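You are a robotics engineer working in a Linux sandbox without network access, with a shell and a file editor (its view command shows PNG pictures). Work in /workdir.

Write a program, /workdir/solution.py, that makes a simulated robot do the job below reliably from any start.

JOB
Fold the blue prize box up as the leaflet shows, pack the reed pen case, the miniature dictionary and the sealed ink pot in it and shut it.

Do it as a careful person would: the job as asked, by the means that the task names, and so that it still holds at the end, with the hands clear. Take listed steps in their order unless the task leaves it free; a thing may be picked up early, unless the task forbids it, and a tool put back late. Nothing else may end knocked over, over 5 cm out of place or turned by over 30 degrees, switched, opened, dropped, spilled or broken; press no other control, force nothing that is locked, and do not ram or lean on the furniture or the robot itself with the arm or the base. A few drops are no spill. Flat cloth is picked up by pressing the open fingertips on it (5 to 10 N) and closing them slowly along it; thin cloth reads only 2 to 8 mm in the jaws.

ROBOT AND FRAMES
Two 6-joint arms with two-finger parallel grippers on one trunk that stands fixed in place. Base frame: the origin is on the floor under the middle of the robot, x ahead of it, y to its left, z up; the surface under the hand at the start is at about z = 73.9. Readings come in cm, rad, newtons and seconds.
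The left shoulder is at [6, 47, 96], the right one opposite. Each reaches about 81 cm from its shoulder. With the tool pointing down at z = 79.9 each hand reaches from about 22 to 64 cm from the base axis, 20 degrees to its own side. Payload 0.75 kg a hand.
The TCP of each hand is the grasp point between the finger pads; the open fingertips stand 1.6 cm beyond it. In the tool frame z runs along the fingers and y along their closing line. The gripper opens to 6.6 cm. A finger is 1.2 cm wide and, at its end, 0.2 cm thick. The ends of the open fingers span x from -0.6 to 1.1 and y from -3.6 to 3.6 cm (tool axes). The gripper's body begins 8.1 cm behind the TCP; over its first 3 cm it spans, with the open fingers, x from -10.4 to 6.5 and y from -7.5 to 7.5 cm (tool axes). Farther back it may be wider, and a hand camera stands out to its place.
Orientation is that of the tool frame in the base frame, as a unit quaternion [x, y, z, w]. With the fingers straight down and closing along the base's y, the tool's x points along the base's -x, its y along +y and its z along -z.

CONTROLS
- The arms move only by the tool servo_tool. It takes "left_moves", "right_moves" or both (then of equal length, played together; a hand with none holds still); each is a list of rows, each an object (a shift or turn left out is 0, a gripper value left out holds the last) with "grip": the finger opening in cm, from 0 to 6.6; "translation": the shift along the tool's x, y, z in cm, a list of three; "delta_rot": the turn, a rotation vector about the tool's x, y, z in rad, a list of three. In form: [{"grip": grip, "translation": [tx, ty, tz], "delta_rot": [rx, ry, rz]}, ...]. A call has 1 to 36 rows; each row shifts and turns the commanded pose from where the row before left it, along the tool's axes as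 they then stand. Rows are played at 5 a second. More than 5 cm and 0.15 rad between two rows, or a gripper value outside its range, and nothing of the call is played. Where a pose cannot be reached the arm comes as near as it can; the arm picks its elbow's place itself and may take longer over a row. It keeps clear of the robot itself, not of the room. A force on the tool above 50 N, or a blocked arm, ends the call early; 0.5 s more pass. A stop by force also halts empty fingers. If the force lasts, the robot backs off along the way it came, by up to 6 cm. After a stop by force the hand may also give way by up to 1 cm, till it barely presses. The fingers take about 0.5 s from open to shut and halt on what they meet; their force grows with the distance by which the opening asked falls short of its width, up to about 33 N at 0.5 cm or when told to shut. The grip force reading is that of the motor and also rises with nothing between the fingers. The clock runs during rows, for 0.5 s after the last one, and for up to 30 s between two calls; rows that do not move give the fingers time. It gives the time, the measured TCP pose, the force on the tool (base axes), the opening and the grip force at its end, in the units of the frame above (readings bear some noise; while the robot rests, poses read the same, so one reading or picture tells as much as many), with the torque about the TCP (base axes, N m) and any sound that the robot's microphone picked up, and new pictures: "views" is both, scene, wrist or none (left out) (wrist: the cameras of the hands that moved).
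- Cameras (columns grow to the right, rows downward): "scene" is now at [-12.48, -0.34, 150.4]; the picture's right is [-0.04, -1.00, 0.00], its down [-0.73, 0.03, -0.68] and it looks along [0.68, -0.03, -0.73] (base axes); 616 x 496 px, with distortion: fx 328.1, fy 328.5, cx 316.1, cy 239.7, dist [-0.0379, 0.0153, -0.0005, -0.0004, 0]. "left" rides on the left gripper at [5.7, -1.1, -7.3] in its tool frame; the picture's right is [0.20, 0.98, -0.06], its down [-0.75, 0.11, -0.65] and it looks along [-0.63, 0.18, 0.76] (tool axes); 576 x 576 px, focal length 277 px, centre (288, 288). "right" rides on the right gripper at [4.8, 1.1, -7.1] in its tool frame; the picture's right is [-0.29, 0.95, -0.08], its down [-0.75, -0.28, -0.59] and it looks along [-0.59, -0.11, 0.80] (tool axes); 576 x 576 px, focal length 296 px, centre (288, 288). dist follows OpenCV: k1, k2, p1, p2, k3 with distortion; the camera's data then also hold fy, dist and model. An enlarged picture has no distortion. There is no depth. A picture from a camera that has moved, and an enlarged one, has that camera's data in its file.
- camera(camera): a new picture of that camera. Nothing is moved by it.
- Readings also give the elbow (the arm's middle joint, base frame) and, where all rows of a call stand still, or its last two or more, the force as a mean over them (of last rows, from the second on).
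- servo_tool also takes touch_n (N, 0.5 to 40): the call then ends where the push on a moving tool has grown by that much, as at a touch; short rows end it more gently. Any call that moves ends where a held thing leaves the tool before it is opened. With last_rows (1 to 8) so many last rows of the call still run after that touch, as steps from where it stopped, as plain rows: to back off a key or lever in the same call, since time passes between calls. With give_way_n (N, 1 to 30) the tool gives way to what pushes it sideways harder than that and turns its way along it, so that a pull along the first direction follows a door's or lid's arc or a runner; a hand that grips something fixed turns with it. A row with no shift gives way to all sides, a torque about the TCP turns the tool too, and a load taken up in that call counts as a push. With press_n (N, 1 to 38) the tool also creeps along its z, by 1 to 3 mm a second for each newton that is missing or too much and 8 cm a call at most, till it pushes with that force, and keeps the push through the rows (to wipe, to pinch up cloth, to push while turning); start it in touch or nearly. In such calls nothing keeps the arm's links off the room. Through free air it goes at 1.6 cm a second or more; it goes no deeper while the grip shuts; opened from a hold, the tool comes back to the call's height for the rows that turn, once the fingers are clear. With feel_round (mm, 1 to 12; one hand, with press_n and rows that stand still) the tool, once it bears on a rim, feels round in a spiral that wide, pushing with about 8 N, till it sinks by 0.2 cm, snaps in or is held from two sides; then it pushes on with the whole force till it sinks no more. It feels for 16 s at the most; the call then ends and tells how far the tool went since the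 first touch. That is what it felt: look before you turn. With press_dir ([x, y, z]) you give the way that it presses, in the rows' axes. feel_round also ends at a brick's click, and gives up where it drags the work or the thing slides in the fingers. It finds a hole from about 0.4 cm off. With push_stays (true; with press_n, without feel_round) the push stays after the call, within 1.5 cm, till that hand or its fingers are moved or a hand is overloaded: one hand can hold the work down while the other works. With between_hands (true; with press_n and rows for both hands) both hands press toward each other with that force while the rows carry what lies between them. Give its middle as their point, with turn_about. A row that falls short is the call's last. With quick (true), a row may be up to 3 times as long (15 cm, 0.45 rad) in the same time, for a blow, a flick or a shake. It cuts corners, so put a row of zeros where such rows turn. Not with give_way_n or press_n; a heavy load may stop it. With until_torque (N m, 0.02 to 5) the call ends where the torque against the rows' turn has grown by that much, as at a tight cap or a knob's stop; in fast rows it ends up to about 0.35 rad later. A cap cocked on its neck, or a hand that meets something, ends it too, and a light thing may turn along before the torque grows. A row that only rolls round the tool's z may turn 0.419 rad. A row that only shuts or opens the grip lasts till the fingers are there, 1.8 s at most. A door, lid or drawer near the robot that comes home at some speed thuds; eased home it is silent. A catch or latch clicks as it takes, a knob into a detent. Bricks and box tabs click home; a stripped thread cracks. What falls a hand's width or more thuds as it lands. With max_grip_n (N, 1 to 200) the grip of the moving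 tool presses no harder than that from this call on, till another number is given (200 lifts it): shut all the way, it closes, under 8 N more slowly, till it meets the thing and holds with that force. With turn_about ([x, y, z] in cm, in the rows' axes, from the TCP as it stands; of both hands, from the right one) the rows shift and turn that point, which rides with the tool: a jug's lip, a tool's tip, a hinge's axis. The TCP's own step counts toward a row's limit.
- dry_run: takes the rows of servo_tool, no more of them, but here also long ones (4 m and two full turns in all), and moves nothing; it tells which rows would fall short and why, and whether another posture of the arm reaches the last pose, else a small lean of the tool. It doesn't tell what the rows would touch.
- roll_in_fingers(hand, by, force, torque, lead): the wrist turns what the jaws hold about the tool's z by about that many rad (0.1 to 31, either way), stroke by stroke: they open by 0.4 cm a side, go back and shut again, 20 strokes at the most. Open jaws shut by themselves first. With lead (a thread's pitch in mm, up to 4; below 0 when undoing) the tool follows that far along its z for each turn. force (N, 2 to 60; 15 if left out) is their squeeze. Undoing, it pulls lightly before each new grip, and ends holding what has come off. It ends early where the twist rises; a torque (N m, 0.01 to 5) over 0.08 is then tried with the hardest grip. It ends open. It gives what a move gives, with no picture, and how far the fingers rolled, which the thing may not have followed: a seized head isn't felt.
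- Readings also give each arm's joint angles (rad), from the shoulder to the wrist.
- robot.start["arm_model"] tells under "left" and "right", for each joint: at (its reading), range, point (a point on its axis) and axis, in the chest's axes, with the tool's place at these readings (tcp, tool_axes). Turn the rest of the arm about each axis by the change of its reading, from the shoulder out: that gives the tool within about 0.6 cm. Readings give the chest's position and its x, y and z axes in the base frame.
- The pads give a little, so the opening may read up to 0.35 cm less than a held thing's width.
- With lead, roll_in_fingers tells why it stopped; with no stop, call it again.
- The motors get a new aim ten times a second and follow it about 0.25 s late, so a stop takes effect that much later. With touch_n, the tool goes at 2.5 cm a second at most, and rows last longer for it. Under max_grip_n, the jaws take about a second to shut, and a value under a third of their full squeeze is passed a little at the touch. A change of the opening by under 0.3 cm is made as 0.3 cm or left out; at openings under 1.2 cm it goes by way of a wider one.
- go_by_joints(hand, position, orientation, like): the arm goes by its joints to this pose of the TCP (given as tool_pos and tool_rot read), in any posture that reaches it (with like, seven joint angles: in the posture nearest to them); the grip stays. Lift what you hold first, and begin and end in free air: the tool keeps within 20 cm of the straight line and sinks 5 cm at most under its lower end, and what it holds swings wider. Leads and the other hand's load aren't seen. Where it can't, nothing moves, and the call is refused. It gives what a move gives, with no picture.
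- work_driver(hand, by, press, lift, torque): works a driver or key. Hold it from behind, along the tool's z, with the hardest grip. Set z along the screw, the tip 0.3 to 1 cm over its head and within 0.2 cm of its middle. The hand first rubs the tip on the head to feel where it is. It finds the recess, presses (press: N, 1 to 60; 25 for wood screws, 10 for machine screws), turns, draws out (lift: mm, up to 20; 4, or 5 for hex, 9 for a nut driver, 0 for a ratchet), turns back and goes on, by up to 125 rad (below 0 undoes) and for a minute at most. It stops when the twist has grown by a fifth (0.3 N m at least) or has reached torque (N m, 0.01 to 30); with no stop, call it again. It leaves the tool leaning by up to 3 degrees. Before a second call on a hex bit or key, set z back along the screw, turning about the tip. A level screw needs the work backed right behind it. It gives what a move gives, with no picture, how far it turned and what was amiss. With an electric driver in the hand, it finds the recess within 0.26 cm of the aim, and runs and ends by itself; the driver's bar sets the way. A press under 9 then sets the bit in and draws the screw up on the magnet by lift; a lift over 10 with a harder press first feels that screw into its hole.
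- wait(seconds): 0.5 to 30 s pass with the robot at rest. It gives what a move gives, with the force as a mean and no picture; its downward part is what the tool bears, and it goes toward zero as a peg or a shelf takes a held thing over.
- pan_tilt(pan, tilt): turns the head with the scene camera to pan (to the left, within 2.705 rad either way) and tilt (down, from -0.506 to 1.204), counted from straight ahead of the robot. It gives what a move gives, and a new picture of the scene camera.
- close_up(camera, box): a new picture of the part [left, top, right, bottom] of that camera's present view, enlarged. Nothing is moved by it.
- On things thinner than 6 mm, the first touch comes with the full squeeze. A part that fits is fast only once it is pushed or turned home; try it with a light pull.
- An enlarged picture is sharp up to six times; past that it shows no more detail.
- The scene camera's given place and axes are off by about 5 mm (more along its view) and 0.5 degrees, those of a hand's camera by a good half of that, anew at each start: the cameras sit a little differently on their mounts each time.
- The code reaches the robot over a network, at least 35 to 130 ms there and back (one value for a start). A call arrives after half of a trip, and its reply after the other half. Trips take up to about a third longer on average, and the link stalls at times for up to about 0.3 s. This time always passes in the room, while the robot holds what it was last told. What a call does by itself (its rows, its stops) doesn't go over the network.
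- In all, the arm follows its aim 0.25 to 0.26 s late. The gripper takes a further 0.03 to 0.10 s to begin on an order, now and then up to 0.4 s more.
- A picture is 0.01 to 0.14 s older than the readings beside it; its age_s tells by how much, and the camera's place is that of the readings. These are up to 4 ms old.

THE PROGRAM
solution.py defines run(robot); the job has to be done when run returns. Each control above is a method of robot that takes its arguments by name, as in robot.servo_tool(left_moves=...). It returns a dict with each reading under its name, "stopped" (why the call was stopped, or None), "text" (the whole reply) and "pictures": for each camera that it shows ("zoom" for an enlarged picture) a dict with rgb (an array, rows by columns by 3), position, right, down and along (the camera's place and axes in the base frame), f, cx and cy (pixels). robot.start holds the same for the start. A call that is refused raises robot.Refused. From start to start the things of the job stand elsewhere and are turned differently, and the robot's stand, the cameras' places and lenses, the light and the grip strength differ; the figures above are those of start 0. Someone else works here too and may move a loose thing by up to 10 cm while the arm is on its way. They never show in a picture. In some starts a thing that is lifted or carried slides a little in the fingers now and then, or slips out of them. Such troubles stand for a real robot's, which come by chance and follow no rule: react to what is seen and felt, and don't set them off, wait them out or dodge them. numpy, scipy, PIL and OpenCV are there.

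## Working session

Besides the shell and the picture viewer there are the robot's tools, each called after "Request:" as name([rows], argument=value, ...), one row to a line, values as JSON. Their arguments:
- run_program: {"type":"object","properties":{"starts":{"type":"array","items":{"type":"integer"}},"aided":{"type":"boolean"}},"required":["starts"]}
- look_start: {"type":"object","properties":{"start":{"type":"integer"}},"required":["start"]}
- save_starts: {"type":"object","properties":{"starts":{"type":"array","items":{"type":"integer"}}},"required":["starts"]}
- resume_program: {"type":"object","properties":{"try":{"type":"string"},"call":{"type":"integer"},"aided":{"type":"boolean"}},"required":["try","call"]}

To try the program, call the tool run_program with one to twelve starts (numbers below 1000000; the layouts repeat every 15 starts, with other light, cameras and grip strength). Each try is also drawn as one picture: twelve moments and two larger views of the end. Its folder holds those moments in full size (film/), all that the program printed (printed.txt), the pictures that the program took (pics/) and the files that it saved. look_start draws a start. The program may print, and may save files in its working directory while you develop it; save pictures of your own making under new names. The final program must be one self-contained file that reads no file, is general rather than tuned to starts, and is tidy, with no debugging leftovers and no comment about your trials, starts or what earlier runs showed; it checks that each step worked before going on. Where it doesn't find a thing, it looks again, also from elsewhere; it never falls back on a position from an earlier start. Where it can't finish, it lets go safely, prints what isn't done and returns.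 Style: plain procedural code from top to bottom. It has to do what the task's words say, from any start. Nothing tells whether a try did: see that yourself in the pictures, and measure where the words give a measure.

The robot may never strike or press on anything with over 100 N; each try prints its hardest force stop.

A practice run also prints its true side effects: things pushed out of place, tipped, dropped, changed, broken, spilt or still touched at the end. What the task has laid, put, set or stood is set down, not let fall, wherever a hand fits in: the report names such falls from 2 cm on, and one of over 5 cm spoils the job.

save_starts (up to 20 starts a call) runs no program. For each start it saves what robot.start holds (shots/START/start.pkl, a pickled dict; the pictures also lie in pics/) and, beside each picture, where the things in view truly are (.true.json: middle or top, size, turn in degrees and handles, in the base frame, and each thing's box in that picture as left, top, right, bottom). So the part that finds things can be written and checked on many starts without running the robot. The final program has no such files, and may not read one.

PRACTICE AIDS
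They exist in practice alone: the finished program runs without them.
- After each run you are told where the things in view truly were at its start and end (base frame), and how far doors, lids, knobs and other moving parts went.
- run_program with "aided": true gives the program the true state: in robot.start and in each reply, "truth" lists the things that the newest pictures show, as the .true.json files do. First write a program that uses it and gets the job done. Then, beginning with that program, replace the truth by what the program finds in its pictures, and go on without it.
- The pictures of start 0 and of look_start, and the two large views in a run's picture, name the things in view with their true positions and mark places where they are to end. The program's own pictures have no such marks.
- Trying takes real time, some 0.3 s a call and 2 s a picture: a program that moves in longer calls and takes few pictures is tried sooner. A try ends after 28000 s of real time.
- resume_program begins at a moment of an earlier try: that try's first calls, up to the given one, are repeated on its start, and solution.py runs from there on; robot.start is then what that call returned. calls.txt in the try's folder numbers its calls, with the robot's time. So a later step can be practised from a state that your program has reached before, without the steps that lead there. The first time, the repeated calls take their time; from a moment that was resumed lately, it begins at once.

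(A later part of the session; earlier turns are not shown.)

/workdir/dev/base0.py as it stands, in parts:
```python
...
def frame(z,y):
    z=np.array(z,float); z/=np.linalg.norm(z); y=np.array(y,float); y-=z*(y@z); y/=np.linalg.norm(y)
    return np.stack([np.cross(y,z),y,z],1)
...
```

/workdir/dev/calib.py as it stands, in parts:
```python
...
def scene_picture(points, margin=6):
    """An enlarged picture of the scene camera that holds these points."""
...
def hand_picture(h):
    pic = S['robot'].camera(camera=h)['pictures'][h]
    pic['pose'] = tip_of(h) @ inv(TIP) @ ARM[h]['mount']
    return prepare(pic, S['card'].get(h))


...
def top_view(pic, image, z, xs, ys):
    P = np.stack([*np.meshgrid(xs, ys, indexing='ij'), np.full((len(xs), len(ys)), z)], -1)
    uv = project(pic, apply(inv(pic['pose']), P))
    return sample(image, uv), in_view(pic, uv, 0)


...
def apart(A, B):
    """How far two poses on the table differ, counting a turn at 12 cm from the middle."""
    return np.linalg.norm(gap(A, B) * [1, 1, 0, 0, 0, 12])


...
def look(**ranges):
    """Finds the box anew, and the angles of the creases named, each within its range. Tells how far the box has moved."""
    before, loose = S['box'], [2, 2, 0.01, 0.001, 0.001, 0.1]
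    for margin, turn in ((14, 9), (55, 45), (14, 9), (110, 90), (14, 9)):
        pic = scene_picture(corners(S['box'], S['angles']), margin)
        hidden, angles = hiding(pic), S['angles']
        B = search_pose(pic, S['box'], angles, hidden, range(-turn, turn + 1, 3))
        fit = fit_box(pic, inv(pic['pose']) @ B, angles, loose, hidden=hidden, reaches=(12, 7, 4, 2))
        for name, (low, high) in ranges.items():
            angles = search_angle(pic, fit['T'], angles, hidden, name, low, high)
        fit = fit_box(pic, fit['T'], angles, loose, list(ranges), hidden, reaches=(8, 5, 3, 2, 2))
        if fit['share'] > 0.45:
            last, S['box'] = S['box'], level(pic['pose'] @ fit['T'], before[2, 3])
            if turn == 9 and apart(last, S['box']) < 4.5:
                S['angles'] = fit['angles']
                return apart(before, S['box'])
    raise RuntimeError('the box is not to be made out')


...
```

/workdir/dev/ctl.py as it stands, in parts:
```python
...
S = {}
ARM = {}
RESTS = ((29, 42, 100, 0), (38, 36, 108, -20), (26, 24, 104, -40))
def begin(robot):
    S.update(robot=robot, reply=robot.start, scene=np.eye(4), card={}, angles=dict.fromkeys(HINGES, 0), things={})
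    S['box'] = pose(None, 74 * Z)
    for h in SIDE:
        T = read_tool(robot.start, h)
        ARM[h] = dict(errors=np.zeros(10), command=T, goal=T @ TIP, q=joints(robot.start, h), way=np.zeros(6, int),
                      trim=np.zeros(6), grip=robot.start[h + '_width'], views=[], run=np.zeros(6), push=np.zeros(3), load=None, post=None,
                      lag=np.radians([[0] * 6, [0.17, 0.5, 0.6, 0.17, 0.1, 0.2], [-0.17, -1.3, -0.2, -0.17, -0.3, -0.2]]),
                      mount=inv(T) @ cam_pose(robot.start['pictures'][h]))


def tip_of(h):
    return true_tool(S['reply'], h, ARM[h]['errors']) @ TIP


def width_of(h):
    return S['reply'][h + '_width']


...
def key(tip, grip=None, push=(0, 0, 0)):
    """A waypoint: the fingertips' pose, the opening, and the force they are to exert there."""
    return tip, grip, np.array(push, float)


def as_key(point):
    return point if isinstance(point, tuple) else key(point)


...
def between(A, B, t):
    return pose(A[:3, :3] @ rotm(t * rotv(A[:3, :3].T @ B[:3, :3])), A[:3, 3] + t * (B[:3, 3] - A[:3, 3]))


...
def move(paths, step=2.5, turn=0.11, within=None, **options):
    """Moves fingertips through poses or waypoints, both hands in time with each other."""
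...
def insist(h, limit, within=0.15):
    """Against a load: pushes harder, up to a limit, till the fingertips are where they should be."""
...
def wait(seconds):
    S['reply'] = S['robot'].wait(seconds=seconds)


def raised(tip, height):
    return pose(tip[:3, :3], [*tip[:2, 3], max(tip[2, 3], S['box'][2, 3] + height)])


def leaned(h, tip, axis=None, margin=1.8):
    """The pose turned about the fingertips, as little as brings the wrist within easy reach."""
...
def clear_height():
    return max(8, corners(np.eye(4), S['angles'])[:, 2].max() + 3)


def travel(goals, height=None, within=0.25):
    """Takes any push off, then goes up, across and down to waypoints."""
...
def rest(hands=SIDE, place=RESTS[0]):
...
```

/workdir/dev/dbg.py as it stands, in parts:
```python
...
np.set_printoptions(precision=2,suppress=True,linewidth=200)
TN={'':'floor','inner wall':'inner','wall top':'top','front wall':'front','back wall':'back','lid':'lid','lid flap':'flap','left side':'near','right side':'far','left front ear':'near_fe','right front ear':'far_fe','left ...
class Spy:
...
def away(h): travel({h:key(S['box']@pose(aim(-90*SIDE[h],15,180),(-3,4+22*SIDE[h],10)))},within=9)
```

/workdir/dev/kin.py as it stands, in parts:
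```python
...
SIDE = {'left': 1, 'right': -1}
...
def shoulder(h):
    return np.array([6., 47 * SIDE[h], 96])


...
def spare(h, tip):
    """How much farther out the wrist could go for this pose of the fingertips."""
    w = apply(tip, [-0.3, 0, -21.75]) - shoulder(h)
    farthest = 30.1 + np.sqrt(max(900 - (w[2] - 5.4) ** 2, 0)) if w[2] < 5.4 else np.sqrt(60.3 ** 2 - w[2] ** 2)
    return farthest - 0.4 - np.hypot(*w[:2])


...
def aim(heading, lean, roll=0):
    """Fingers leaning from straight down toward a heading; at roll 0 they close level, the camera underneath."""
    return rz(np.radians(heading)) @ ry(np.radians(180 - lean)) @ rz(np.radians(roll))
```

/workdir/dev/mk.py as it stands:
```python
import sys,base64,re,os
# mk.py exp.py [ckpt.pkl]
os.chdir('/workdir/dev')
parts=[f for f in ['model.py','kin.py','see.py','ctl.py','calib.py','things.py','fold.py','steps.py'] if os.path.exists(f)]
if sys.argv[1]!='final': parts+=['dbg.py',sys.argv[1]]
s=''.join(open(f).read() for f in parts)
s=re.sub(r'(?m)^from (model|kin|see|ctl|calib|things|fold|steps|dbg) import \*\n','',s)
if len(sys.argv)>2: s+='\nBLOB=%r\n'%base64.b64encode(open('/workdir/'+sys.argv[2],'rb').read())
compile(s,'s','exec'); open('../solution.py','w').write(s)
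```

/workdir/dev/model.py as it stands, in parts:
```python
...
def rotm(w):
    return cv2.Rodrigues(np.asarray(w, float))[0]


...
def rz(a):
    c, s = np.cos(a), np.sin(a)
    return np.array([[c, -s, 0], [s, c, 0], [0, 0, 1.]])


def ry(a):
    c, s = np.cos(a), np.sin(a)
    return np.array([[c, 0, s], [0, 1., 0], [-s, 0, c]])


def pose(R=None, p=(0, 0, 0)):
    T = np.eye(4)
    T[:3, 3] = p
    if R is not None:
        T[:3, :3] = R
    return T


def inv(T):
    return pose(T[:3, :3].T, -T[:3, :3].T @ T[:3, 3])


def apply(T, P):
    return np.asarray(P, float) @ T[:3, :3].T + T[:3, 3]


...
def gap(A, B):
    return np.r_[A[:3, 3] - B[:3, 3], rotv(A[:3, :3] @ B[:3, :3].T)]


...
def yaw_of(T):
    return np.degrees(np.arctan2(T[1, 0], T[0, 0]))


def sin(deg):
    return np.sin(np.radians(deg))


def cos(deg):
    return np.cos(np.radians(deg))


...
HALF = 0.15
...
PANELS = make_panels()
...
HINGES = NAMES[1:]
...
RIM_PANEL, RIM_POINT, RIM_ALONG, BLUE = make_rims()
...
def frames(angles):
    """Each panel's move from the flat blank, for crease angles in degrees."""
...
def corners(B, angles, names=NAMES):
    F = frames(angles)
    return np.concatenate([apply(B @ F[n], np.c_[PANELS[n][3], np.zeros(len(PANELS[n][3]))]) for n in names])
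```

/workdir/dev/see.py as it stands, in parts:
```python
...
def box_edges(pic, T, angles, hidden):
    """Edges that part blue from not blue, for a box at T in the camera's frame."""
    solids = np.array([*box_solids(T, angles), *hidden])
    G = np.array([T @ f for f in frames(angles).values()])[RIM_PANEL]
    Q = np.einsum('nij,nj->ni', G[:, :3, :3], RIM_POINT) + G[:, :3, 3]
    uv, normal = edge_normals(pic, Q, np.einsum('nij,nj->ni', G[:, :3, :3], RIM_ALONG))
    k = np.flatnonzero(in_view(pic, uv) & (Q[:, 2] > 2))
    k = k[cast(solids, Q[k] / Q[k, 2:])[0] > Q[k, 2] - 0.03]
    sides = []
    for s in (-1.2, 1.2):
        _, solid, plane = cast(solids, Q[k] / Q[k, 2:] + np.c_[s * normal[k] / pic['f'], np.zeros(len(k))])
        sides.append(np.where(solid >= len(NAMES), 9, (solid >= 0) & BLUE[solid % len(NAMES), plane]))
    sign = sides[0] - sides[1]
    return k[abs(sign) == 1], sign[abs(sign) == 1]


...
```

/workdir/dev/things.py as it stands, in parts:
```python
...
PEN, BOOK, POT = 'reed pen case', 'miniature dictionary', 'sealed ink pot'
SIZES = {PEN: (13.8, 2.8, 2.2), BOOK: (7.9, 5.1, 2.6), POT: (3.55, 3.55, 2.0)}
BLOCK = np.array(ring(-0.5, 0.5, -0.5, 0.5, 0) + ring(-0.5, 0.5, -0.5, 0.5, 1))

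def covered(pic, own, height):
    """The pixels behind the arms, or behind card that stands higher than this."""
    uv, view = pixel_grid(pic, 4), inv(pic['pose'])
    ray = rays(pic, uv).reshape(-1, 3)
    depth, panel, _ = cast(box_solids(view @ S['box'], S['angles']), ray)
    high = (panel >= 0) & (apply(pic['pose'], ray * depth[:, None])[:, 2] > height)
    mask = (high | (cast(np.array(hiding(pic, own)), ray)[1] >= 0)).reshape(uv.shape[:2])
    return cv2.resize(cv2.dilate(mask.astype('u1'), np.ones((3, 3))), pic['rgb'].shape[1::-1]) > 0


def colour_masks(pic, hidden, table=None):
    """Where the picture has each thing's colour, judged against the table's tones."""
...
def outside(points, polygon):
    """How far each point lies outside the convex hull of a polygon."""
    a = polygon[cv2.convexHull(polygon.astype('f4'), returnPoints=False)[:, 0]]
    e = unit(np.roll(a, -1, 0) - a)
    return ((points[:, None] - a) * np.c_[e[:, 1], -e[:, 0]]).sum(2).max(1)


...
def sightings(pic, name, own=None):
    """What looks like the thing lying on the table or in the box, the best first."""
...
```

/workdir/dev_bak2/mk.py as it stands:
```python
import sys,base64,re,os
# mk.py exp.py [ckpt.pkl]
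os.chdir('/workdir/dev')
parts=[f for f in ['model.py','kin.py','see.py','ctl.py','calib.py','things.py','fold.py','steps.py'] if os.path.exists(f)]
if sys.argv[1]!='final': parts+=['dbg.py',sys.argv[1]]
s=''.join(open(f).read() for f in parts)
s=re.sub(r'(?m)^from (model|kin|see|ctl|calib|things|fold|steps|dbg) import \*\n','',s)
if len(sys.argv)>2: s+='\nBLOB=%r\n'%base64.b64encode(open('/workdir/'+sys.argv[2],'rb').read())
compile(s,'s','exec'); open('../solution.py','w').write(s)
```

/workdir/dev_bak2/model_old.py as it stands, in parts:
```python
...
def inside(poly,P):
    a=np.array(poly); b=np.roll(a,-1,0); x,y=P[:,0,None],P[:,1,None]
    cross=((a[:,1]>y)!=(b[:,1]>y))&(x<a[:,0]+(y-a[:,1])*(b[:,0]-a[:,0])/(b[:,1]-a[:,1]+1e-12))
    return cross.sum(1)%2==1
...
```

```bash
cd /workdir && cat > dev/hands.py <<'E'
from things import *
# ---------------------------------------------------------------- working at the box

OTHER = {'left': 'right', 'right': 'left'}


class GiveUp(Exception):
    pass


def persist(step, *args):
    """Repeats a step till it tells that it has worked."""
    what = ' '.join([step.__name__, *(a for a in args if isinstance(a, str))]).replace('_', ' ')
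    troubled = False
    for _ in range(5):
        try:
            if troubled:
                let_go()
                inspect()
            troubled = False
            if step(*args):
                return
        except (RuntimeError, S['robot'].Refused) as trouble:
            print(f'{what}: {trouble}')
            troubled = True
    raise GiveUp(what)


def let_go():
    """Takes all force off, puts back what a hand still carries, and draws the hands away."""
    for h, arm in ARM.items():
        origin, arm['load'] = arm['load'], None
        if origin is not None and width_of(h) > 1.5:
            travel({h: key(origin)}, within=9)
        if arm['post'] not in ('aside', *RESTS):
            here, width = tip_of(h), min(width_of(h) + 1.5, 6.6)
            move({h: [here] + [key(here, width)] * 3 + [here @ pose(None, -5 * Z)]}, step=1, max_grip_n=200)
    rest()


def boxed(point):
    """A waypoint of the box's frame in the base frame."""
    tip, grip, push = as_key(point)
    return key(S['box'] @ tip, grip, S['box'][:3, :3] @ push)


def work(paths, step=2.5, **options):
    move({h: [boxed(point) for point in path] for h, path in paths.items()}, step, **options)


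def reach(points, height=None, within=0.25):
    """Takes hands to waypoints at the box; unless the other hand holds it, sees that it is still there."""
    height = height or clear_height()
    if any(ARM[h]['push'].any() for h in SIDE if h not in points):
        return travel({h: boxed(point) for h, point in points.items()}, height, within)
    travel({h: key(raised(boxed(point)[0], height), point[1]) for h, point in points.items()}, height, 9)
    if look() < 3:
        work({h: [point] for h, point in points.items()}, within=within)
        if look() < 0.5:
            return
    raise RuntimeError('the box has moved')


def aside(*hands):
    goals = {h: boxed(pose(aim(-90 * SIDE[h], 15, 180), (-3, 4 + 24 * SIDE[h], 11))) for h in hands
             if ARM[h]['post'] not in ('aside', RESTS[0])}
    if goals:
        travel(goals, within=9)
    for h in goals:
        ARM[h]['post'] = 'aside'


def expect(**creases):
    """Notes the creases about to move, with the least, the likely and the largest angle that each may then have."""
    S['angles'].update({name: likely for name, (_, likely, _) in creases.items()})
    S['moved'] = {name: (low, high) for name, (low, _, high) in creases.items()}


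def inspect(*hands):
    """Takes these hands out of the view and measures the creases that have moved."""
    aside(*hands)
    look(**S['moved'])
    S['moved'] = {}
    return S['angles']


def hold(h, v, R):
    """Pins the card down with the closed fingertips."""
    if ARM[h]['post'] != v:
        inspect(OTHER[h])
        reach({h: key(pose(R, (0, v, 1.5)), 0)}, within=0.4)
        work({h: [pose(R, (0, v, 0.6)), key(pose(R, (0, v, 0.35)), push=-22 * Z)]}, 0.3)
        look()
        ARM[h]['post'] = v


E
cat >> dev/things.py <<'E'
def confirm(name, guesses):
    """Keeps the best sighting that a close picture of one of these places shows."""
    found = []
    for i, guess in enumerate(guesses):
        if all(distance(guess, other) > 5 for other in guesses[:i]):
            found += [t for t in sightings(scene_picture([guess['pose'][:3, 3]]), name) if t['cost'] < 75 and distance(t, guess) < 4]
    if found:
        S['things'][name] = min(found, key=lambda thing: thing['cost'])
    return bool(found)


def side_picture(h):
    return scene_picture([[x, y * SIDE[h], S['box'][2, 3]] for x in (24, 75) for y in (-12, 58)])


def find_things(*names):
    """Looks for things where they last were, then all over the table, then with the hands elsewhere and their cameras."""
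    missing = list(names)
    for place in RESTS:
        rest(place=place)
        missing = [name for name in missing if name not in S['things'] or not confirm(name, [S['things'][name]])]
        if missing:
            pics = [(side_picture(h), None) for h in SIDE] + [(hand_picture(h), h) for h in SIDE if place != RESTS[0]]
            missing = [name for name in missing if not confirm(name, [t for pic, own in pics for t in sightings(pic, name, own)[:3]])]
        if not missing:
            return True
    return False


E
python3 - <<'E'
s=open('/workdir/dev/things.py').read()
s=s.replace('''def covered(''','''def block(thing):
    return apply(thing['pose'], BLOCK * thing['size'])


def distance(a, b):
    return np.linalg.norm(a['pose'][:2, 3] - b['pose'][:2, 3])


def covered(''').replace('boxed','packed')
open('/workdir/dev/things.py','w').write(s)
s=open('/workdir/dev/ctl.py').read()
s=s.replace("things={})","things={}, moved={}, extra={})")
open('/workdir/dev/ctl.py','w').write(s)
E
cat > dev/pack.py <<'E'
from hands import *
# ---------------------------------------------------------------- moving the things

WORK, PACK = (40.5, -9), (39.5, -5.5)
FREE = [(24, -29), (41, -32), (54, -29), (56, 16), (45, 25), (24, 25)]
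SPOTS = {PEN: (0, 4.15), BOOK: (-2.6, -1.25), POT: (4.7, -1.4)}


def in_box(name):
    return (abs(apply(inv(S['box']), S['things'][name]['pose'][:3, 3])[:2]) < [8.6, 6.6]).all()


def grasp_pose(h, name):
    """Fingers across the thing's width, leaning along its length as far as the arm's reach needs."""
    thing, period = S['things'][name], 90 if name == POT else 180
    p = thing['pose'][:3, 3]
    outward = yaw_of(S['box']) if in_box(name) else np.degrees(np.arctan2(*(p - shoulder(h))[1::-1]))
    heading = outward + (yaw_of(thing['pose']) - outward + period / 2) % period - period / 2
    thing['pose'] = pose(rz(np.radians(heading)), p)
    tip = pose(aim(heading, 14), p + Z)
    return leaned(h, leaned(h, tip, tip[:3, 1]), margin=0.3)


def pick(h, name):
    """Goes over the thing, takes its exact place from the hand's camera and grips it."""
    for _ in range(4):
        tip = grasp_pose(h, name)
        travel({h: key(tip @ pose(None, -6 * Z), 6.6)}, within=0.4)
        thing = S['things'][name]
        seen = [t for t in sightings(hand_picture(h), name, h) if t['cost'] < 75 and distance(t, thing) < 3]
        if not seen:
            raise RuntimeError('it is no longer there')
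        S['things'][name] = seen[0]
        if distance(seen[0], thing) < 1.2:
            break
    tip, width = grasp_pose(h, name), S['things'][name]['size'][1]
    move({h: [key(tip @ pose(None, -3.5 * Z), min(width + (1.2 if in_box(name) else 2.6), 6.6))]}, step=1, within=0.15)
    move({h: [tip]}, step=0.6, within=0.2)
    move({h: [key(tip, 0)] * 8}, max_grip_n=15)
    if abs(width_of(h) - width) > 0.9 or np.linalg.norm(gap(tip, tip_of(h))[:3]) > 0.8:
        raise RuntimeError('the grip has missed')
    ARM[h]['load'] = tip
    return tip


def carry_height(name, target):
    """How high the fingertips must be for the thing to pass over all that lies on its way."""
    thing, F = S['things'][name], np.array(list(frames(S['angles']).values()))[RIM_PANEL]
    rims = apply(S['box'], np.einsum('nij,nj->ni', F[:, :3, :3], RIM_POINT) + F[:, :3, 3])
    points = np.concatenate([rims] + [block(t) + 1.5 * Z for other, t in S['things'].items() if other != name])
    near = outside(points[:, :2], np.r_[block(thing), block(dict(thing, pose=target))][:, :2]) < 4.5
    return max([0.5, *(points[near, 2] - S['box'][2, 3])]) + 2.1


def put(name, h, spot, packing):
    """Carries a thing to a pose on the table, or in the box's frame, and sets it down there."""
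    tip = pick(h, name)
    in_hand = inv(S['things'][name]['pose']) @ tip
    target = S['box'] @ spot if packing else spot
    height = carry_height(name, target)
    move({h: [raised(tip, height)]}, step=1)
    move({h: [raised(target @ in_hand, height)]}, step=1.5, within=0.4)
    if packing:
        if look() > 3:
            raise RuntimeError('the box has moved')
        target = S['box'] @ spot
        move({h: [raised(target @ in_hand, 6.3)]}, step=1.2, within=0.15)
    if width_of(h) < 1.5:
        raise RuntimeError('it has slipped out')
    down = pose(None, -0.15 * Z) @ target @ in_hand
    move({h: [down]}, step=0.4)
    if tip_of(h)[2, 3] > down[2, 3] + 0.8:
        raise RuntimeError('it does not go down there')
    ARM[h]['load'], S['things'][name]['pose'] = None, target
    move({h: [key(down, min(width_of(h) + 0.9, 6.6))] * 4 + [raised(down, 7)]}, step=0.8, max_grip_n=200)


def in_the_way(points):
    return outside(points[:, :2], np.r_[FREE, corners(S['box'], S['angles'])[:, :2]])


def parking_spot(name, h):
    """The nearest bare place on the table that is clear of the work and within easy reach."""
    thing, z = S['things'][name], S['box'][2, 3] - HALF
    xs, ys, pic = np.arange(24, 62, 0.5), np.arange(10, 54, 0.5) * SIDE[h], side_picture(h)
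    grid = np.stack(np.meshgrid(xs, ys, indexing='ij'), -1).reshape(-1, 2)
    table = colour_masks(pic, covered(pic, None, z + 1))['table'].astype('f4')
    free = (top_view(pic, cv2.medianBlur(table, 3), z, xs, ys)[0].ravel() > 0.5) | (outside(grid, block(thing)[:, :2]) < 2.5)
    free &= in_the_way(grid) > 1.5
    for other in set(S['things']) - {name}:
        free &= outside(grid, block(S['things'][other])[:, :2]) > 3
    shape = np.ones((2 * np.ceil(thing['size'][:2]) + 3).astype(int))
    fits = cv2.erode(free.reshape(len(xs), -1).astype('u1'), shape, borderValue=0).ravel() > 0
    if not fits.any():
        raise RuntimeError('there is no room for it')
    cost = np.linalg.norm(grid - thing['pose'][:2, 3], axis=1) + 3 * np.maximum(abs(grid[:, 0] - 47) - 5, 0)
    return pose(None, [*grid[fits][cost[fits].argmin()], z])


def nearer_hand(name):
    return 'left' if (name == PEN if in_box(name) else S['things'][name]['pose'][1, 3] > 0) else 'right'


def make_room(name):
    """Sets a thing aside if it lies where the blank or the hands have to go, or at the end of the arm's reach."""
    def is_clear():
        h = nearer_hand(name)
        return in_the_way(block(S['things'][name])).min() > 1 and -grasp_pose(h, name)[2, 2] > cos(26)

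    persist(find_things, name)
    if not is_clear():
        put(name, nearer_hand(name), parking_spot(name, nearer_hand(name)), False)
        persist(find_things, name)
    return is_clear()


def pack(name):
    def is_packed():
        u, v, _ = apply(inv(S['box']), block(S['things'][name])).T
        return abs(u).max() < 7.9 and -5.2 < v.min() and v.max() < 6.6

    persist(find_things, name)
    if not is_packed():
        persist(slide_box, PACK)
        put(name, nearer_hand(name), pose(None, (*SPOTS[name], HALF)), True)
        persist(find_things, name)
        look()
    return is_packed()


E
cat > dev/fold.py <<'E'
from pack import *
# ---------------------------------------------------------------- folding

UPRIGHT = aim(0, 0, 0)
SIDE_WALL = dict(hand='right', length=4.32, start=(-4, aim(90, 0, 0), 32), hold=(4.8, aim(-80, 28, 180)),
                 push=(-3.2, aim(90, 18, 180), 16), bend=151, want=86, least=76)
WING = dict(hand='left', length=3.5, start=(19, aim(-90, 0, 0), 30), hold=(11.4, aim(90, 29, 90)),
            push=(19.5, aim(-90, 18, 180), 12), bend=157, want=91, least=85)
WALLS = dict(far=SIDE_WALL, near=SIDE_WALL, far_wing=WING, near_wing=WING,
             flap=dict(WING, start=(0, UPRIGHT, 30), push=(0, aim(-90, 15, -90), 12), bend=99, want=59, least=48),
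             inner=dict(hand='right', length=4.12, start=(0, UPRIGHT, 42)))


def on_table(place):
    return pose(None, (*place, S['box'][2, 3]))


def slide_blank():
    """Slides the blank under two fingertips to where both arms reach it well."""
    def tips(B, z, force=0):
        return {h: key(inv(S['box']) @ leaned(h, B @ pose(aim(-90 * s, 18, -90 * s), (0, 8 + 9.5 * s, z))), 0, -force * Z)
                for h, s in SIDE.items()}

    target = on_table(WORK)
    if apart(S['box'], target) > 2.5:
        reach(tips(S['box'], 1.5), within=0.4)
        B = S['box']
        keys = [tips(B, 0.6), tips(B, 0.35, 5)] + [tips(between(B, target, t), 0.35, 5) for t in np.linspace(0.2, 1, 5)]
        work({h: [k[h] for k in keys + [tips(target, 0.35), tips(target, 2)]] for h in SIDE}, 0.6)
        S['box'] = target
        inspect(*SIDE)
    return apart(S['box'], target) <= 2.5


def crease_frame(name, along=0):
    """On a flat crease: x toward the panel's free edge, z up."""
    _, point, axis, _ = PANELS[name]
    axis = np.array([*axis, 0.])
    return pose(np.stack([np.cross(Z, axis), -axis, Z], 1), np.array([*point, 0.]) + along * abs(axis))


def pad(C, R, x, z, width):
    """The pose that has the tip of the outer finger's pad at x, z of a crease's frame; with the width negative, the inner's."""
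    return pose(R, apply(C, [x, 0, z]) - np.sign(R[:, 1] @ C[:3, 0]) * R[:, 1] * width / 2)


def tilted(C, tilt, R=UPRIGHT):
    return rotm(np.radians(tilt) * C[:3, 1]) @ R


def outer_spot(name, v, **angles):
    """Where a spot on a panel's outer face goes, as x, z in the frame of the front or back crease."""
    p = apply(frames(angles)[name], [0, v, -HALF])
    return p[1] * np.sign(v) - 6.65, p[2]


def start_fold(name):
    """One fingertip presses on the card behind the crease, the other squeezes the edge, and the hand rolls."""
    if S['angles'][name] > 12:
        return True
    h, (along, plumb, roll), x = WALLS[name]['hand'], WALLS[name]['start'], WALLS[name]['length'] - 6.1

    def at(tilt, x, z, width):
        C = crease_frame(name, along)
        return pad(C, tilted(C, tilt, plumb @ ry(np.radians(lean))), x, z + 0.45 * abs(sin(lean)), -width)

    aside(OTHER[h])
    persist(slide_blank)
    for lean in sorted(range(-25, 26), key=abs):
        if min(spare(h, S['box'] @ at(tilt, x, 0, 6)) for tilt in (4.5, -roll)) > 1.8:
            break
    reach({h: key(at(4.5, x, 1.4, 6.6), 6.6)}, within=0.15)
    expect(**{name: (0, 19, 38)})
    work({h: [at(4.5, x, 0.7, 6.6), key(at(4.5, x, 0.45, 6.6), push=-Z)] + [key(at(4.5, x + 0.3, 0.35, 5.6), 5.6, -Z)] * 3
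          + [key(at(4.5 - 1.5 * k, x + 0.3, 0.25, 5.6), push=-24 * k * Z) for k in (0.25, 0.5, 0.75, 1)]}, 0.3)
    work({h: [key(at(tilt, x + 0.45, 0.25, 5.3), 3, -24 * Z) for tilt in [3, 3, 3, 2, 1, *np.linspace(0, -roll, 14)]]}, max_grip_n=12)
    move({h: [key(tip_of(h), width_of(h)), key(tip_of(h), 6.6)]}, max_grip_n=200)
    work({h: [at(-roll / 2, x, 4, 6.6)]})
    return inspect(h)[name] > 12


def fold_wall(name):
    """One finger scoops the lifted edge up and bends it well past its angle, since the card springs back."""
    persist(start_fold, name)
    wall = WALLS[name]
    h, length, (along, upright, force) = wall['hand'], wall['length'], wall['push']
    hold(OTHER[h], *wall['hold'])
    C = crease_frame(name, along)
    R, way = tilted(C, 5, upright), []
    for a in np.linspace(S['angles'][name], wall['bend'] + S['extra'].get(name, 0), 18):
        x, z = (length * cos(a), length * sin(a) - 1.3) if a < 90 else ((length - 1.3) * cos(a), (length - 1.3) * sin(a))
        way.append(pad(C, R, x + HALF * sin(a) - 0.2 * max(cos(a), 0), max(z - HALF * cos(a), 0.4), 6.6))
    reach({h: key(pad(C, R, length + 0.7, 0.4, 6.6), 6.6)})
    expect(**{name: (0, wall['want'], 110)}, **{ear: (-24, -10, 0) for ear in HINGES if PANELS[ear][0] == name})
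    work({h: way}, 0.6, max_grip_n=200)
    insist(h, force)
    wait(7)
    work({h: way[:6:-2]})
    angle = inspect(h)[name]
    if angle > wall['want'] - 25:
        S['extra'][name] = min(S['extra'].get(name, 0) + (wall['want'] - angle) / 0.6, 18)
    return angle > wall['least']


def fold_ear(name):
    """Breaks the crease by the ear's low corner, then pinches the ear toward the side, which the other finger backs."""
    wall, h = PANELS[name][0], 'right' if name.endswith('fe') else 'left'
    side, end = (1 if wall == 'far' else -1), SIDE[h]

    def at(u, v, z, width, force=0):
        return key(pose(aim(-90 * end, 25 + 7 * end, 180), (side * (u - width / 2), end * (6.33 + v), z)), width, -end * force * Y)

    hold(OTHER[h], *(SIDE_WALL['hold'] if h == 'right' else (-10, aim(80, 18, 180))))
    first = S['angles'][name]
    reach({h: at(11.2, 4, 1, 4.4) if first < 45 else at(10, 5, 1.5, 4.3)})
    expect(**{name: (-20, 86, 120), wall: (66, S['angles'][wall], 100)})
    if first < 45:
        work({h: [at(8.9 - 3.8 * sin(a), 4 * cos(a) + 0.5 * sin(a), 1.1, 3.8, 3 * sin(a)) for a in range(0, 111, 10)]}, 0.7)
        work({h: [at(5.3, 3, 1.4, 4.3), at(6.5, 5, 1.5, 4.3), at(10, 5, 1.5, 4.3)]}, 1.2)
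    way = [at(10, 2.6, 1.5, 4.3), at(10, 0, 1.8, 5, 3)]
    for a in np.linspace(100, 140, 9):
        outer = np.interp(a, [100, 130], [9.9, 9.05])
        way.append(at(outer, 3.6 * cos(a), 0.015 * a + 0.4, outer - 8.65 + 3.6 * sin(a), 4))
    work({h: way}, 0.5)
    wait(7)
    work({h: way[::-1]}, 0.8)
    return inspect(h)[name] > 70


def raise_front():
    """Scoops the front wall up by its inner half and holds it upright."""
    persist(start_fold, 'inner')
    hold('left', 2.2, aim(-90, 40, -90))
    C = crease_frame('front')
    R = tilted(C, 45)
    way = [pad(C, R, 8.3, 0.65, 6.6)]
    for a in np.linspace(2, 92, 16):
        width, spot = np.interp(a, [30, 80], [6.6, 3]), outer_spot('inner', -14.64, front=a, top=4 + 0.15 * a, inner=22 + 0.2 * a)
        way.append(key(pad(C, R, *spot, width), width, 3 * C[:3, :3] @ [-sin(1.5 * a), 0, cos(1.5 * a)]))
    reach({'right': key(pad(C, R, 10, 0.7, 6.6), 6.6)}, within=0.15)
    expect(front=(0, 52, 80), top=(8, 10, 12), inner=(0, 25, 60))
    work({'right': way}, 0.6)
    wait(7)
    work({'right': way[:6:-2]})
    return inspect('right')['front'] > 38


def roll_front():
    """Rolls the inner wall over the ears, pinches the double wall and rocks it till the tabs click into the floor."""
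    hold('left', 2.2, aim(-90, 40, -90))
    C, (front, top, inner) = crease_frame('front'), (S['angles'][name] for name in ('front', 'top', 'inner'))
    first = min(front + top + inner, 170)
    slopes = [first - 27, *(first + (190 - first) * np.array([0, 0.37, 0.77, 1])), 238, 270]
    tables = [front - 14, front, 70, 83, 86, 88, 90], [top - 6, *(top + (42 - top) * np.array([0, 0.31, 0.72, 1])), 50, 54]

    def at(slope):
        front, top = (np.interp(slope, slopes, table) for table in tables)
        x, z = outer_spot('inner', -14.74, front=front, top=top, inner=slope - front - top)
        x += np.interp(slope, [170, 230], [0.3, 0])
        tilt = np.interp(slope, [180, 250], [24, 6])
        width = min((0.25 - x) / cos(tilt), 4.2) if slope > 190 else 4.2
        push = np.interp(slope, [87, 190, 240], [0, 4, 0]) * C[:3, :3] @ [-0.5 * max(sin(slope), 0), 0, cos(min(slope, 180))]
        return key(pad(C, tilted(C, tilt), x, z, -width), width, push)

    def pinch(tilt, grip):
        gape = (4.3 - z) * sin(max(-5.5 - tilt, 0))
        return key(pad(C, tilted(C, tilt), -0.8, z - 0.017 * (6 - tilt), -0.95 - gape), grip + gape, -2 * Z)

    reach({'right': at(slopes[0])})
    expect(front=(30, 90, 94), top=(20, 79, 80), inner=(30, 100, 110))
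    work({'right': [at(a) for a in np.linspace(slopes[0], 180, 13)[1:]]}, 0.6)
    work({'right': [at(a) for a in range(185, 261, 5)]}, 0.3, max_grip_n=20)
    z = tip_of('right')[2, 3] - S['box'][2, 3]
    work({'right': [pinch(6, 0.7)] * 3})
    aside('left')
    work({'right': [pinch(a, 0.7) for a in range(5, -13, -1)]})
    work({'right': [pinch(-12, 3)] * 3}, max_grip_n=200)
    if inspect('right')['front'] < 80:
        return False
    S['angles'].update(front=90, top=79, inner=100, far=88, near=88, far_fe=90, near_fe=90)
    return True


def wall_grip(grip, B=np.eye(4), force=0, z=2.8):
    return key(B @ pose(UPRIGHT, (0, -6.32, z)), grip, -force * Z)


def take_box_to(place):
    """Grips the front wall and slides the box by it."""
    reach({'right': wall_grip(3.5)})
    work({'right': [wall_grip(0.5)] * 5 + [wall_grip(0.5, inv(S['box']) @ on_table(place))] * 2}, 0.8, turn=0.04, max_grip_n=20)
    S['box'] = on_table(place)


def let_wall_go():
    work({'right': [wall_grip(0.5)] * 3 + [wall_grip(3.5)] * 3 + [wall_grip(3.5, z=7)]}, max_grip_n=200)


def slide_box(place):
    look()
    if apart(S['box'], on_table(place)) > 2.5:
        take_box_to(place)
        let_wall_go()
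        inspect('right')
    return apart(S['box'], on_table(place)) <= 2.5


def raise_back():
    """Tips the box by its front wall, so that a finger gets under the lid, and holds the back wall upright."""
    inspect(*SIDE)
    take_box_to(PACK)
    edge = pose(None, (0, -6.8, -HALF))
    work({'right': [wall_grip(0.5, edge @ pose(rotm(0.16 * X)) @ inv(edge))]}, 0.8, turn=0.03)
    C = crease_frame('back')
    R = tilted(C, 45)
    travel({'left': boxed(key(pad(C, R, 21, 4, 6.6), 6.6))}, 11)
    expect(back=(0, 46, 80))
    work({'left': [pad(C, R, 18, 1, 6.6), pad(C, R, 14.6, 0.9, 6.6)]}, 0.8)
    work({'right': [wall_grip(0.5, force=5)]}, turn=0.03)
    way = [pad(C, R, *outer_spot('lid', 20.95, back=a, lid=4 + 0.1 * a), 6.6) for a in np.linspace(8, 90, 14)]
    work({'left': way}, 1)
    wait(7)
    work({'left': way[:4:-1]})
    let_wall_go()
    work({'left': [way[5] @ pose(None, -7 * Z)]})
    return inspect(*SIDE)['back'] > 30


def lower_lid():
    """The right hand holds the box by a side, while the left pushes the lid over till its wings are inside."""
    C, back, lid = crease_frame('back'), S['angles']['back'], S['angles']['lid']

    def side_grip(grip, out=0, force=0):
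        return key(pose(aim(90, 35, 0), (-8.7, -3, 3)) @ pose(None, -out * Z), grip, -force * Z)

    def at(back, lid, force=0):
        width, tilt = np.interp(back + lid, [60, 118], [2, 6.3]), np.interp(back + lid, [66, 116], [58, 40])
        return key(pad(C, tilted(C, tilt), *outer_spot('lid', 16.45, back=back, lid=lid), -width - 0.3), width, -force * Z)

    way = [at(a, max(lid, np.interp(a, [38, 70, 80, 88], [0, 10, 16, 26]))) for a in np.linspace(back - 8, 88, 7)]
    reach({'right': side_grip(2.5), 'left': key(pose(None, 9 * Y) @ way[0][0], way[0][1])})
    expect(back=(30, 55, 94), lid=(0, 35, 96))
    work({'right': [side_grip(0)] * 4 + [side_grip(0, 0, 8)]}, max_grip_n=15)
    work({'left': way + [at(90, max(lid, 36)), at(90, max(lid, 44))]}, 0.6)
    work({'right': [side_grip(0)] * 3 + [side_grip(2.5)] * 3 + [side_grip(2.5, 10)]}, max_grip_n=200)
    work({'left': [at(90, 55, 2), at(90, 61, 2)]}, 0.4)


def tuck_flap():
    """The left hand's rear finger backs the box, while the right fingertips bend the flap and lead it in behind the front wall."""
    C, R = crease_frame('back'), aim(90, 48, 90)

    def backing(tilt, force):
        return key(pad(C, tilted(C, tilt), 0.2, 3.1, 6.3), 6.3, -force * Y)

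    def at(lid, flap, force=0, out=0):
        x, z = outer_spot('flap', 25.7, back=90, lid=lid, flap=flap)
        return key(pose(R, apply(C, [x - 0.15, 0, z])) @ pose(None, -out * Z), 0, force * Y)

    aside('right')
    S['angles'].update(back=90, lid=59)
    look(lid=(44, 70), far_wing=(0, 100), near_wing=(0, 100))
    lid, flap = S['angles']['lid'], S['angles']['flap']
    expect(back=(30, 88, 94), lid=(20, 92, 96))
    reach({'right': at(lid, flap, out=2.5)}, 11, within=0.15)
    work({'right': [at(lid, flap), at(lid + 2, flap + 10, 1)]}, 0.3)
    work({'left': [backing(40, 1), backing(50, 1)]}, 0.3)
    work({'right': [at(lid + 3, a, f) for a, f in ((80, 3), (100, 4), (115, 5))], 'left': [backing(50, f) for f in (3, 4, 5)]}, 0.2)
    for h in SIDE:
        insist(h, 12)
    work({'right': [(at(a, 115)[0], 0, inv(S['box'])[:3, :3] @ ARM['right']['push']) for a in np.linspace(lid + 3, 78, 6)]}, 0.3)
    if gap(tip_of('right'), ARM['right']['goal'])[2] > 0.7:
        raise RuntimeError('the flap has not gone in')
    work({'left': [backing(25, 4)]}, 0.3)
    work({'right': [at(78, 100, 1, 0.3), at(78, 100, 0, 2)], 'left': [backing(24, 1), backing(23, 0)]}, 0.3)


def press_lid():
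    def at(v, z):
        return key(pose(aim(90, 48, 90), (0, v, z)), 0)

    travel({'right': boxed(at(-4.3, 7.6))}, 9, within=0.2)
    work({'right': [at(-4.4, 4.5)]}, 0.2)
    insist('right', 6)
    wait(8)
    aside('left')
    work({'right': [at(-4.4, 6)]}, 0.3)


def shut_lid():
    inspect(*SIDE)
    persist(slide_box, PACK)
    if S['angles']['back'] + S['angles']['lid'] < 162:
        lower_lid()
        tuck_flap()
    expect(back=(30, 88, 94), lid=(20, 92, 96), flap=(-20, 87, 100), far_wing=(-10, 88, 100), near_wing=(-10, 88, 100))
    press_lid()
    rest()
    wait(3)
    angles = inspect()
    return angles['back'] + angles['lid'] > 176 and min(angles[name] for name in ('back', 'flap', 'far_wing', 'near_wing')) > 60


E
cat > dev/steps.py <<'E'
from fold import *
# ---------------------------------------------------------------- the job

def set_up():
    persist(find_blank)
    persist(calibrate)
    persist(find_things, *SIZES)
    for name in (POT, BOOK, PEN):
        persist(make_room, name)
    persist(slide_blank)
    persist(calibrate)


def fold_sides():
    for name in ('far', 'near'):
        persist(start_fold, name)
    for name in ('near', 'far'):
        persist(fold_wall, name)
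    for name in ('near_fe', 'far_fe', 'near_be', 'far_be'):
        persist(fold_ear, name)


def fold_front():
    persist(raise_front)
    persist(roll_front)


def fold_lid():
    for step in (start_fold, fold_wall):
        for name in ('far_wing', 'near_wing', 'flap'):
            persist(step, name)
    persist(raise_back)


def pack_things():
    for name in SIZES:
        persist(pack, name)


def shut_box():
    persist(shut_lid)


STAGES = [set_up, fold_sides, fold_front, fold_lid, pack_things, shut_box]


def run(robot):
    begin(robot)
    for i, stage in enumerate(STAGES):
        try:
            stage()
        except GiveUp as step:
            print(f'Could not {step}. Not done:', ', '.join(s.__name__.replace('_', ' ') for s in STAGES[i:]))
            try:
                let_go()
            except (RuntimeError, robot.Refused) as trouble:
                print(f'The hands could not be drawn away: {trouble}')
            return
    print('The box is folded, packed and shut.')
E
sed -i "s/'things.py','fold.py'/'things.py','hands.py','pack.py','fold.py'/; s/things|fold/things|hands|pack|fold/" dev/mk.py
```

```text
(no output)
```

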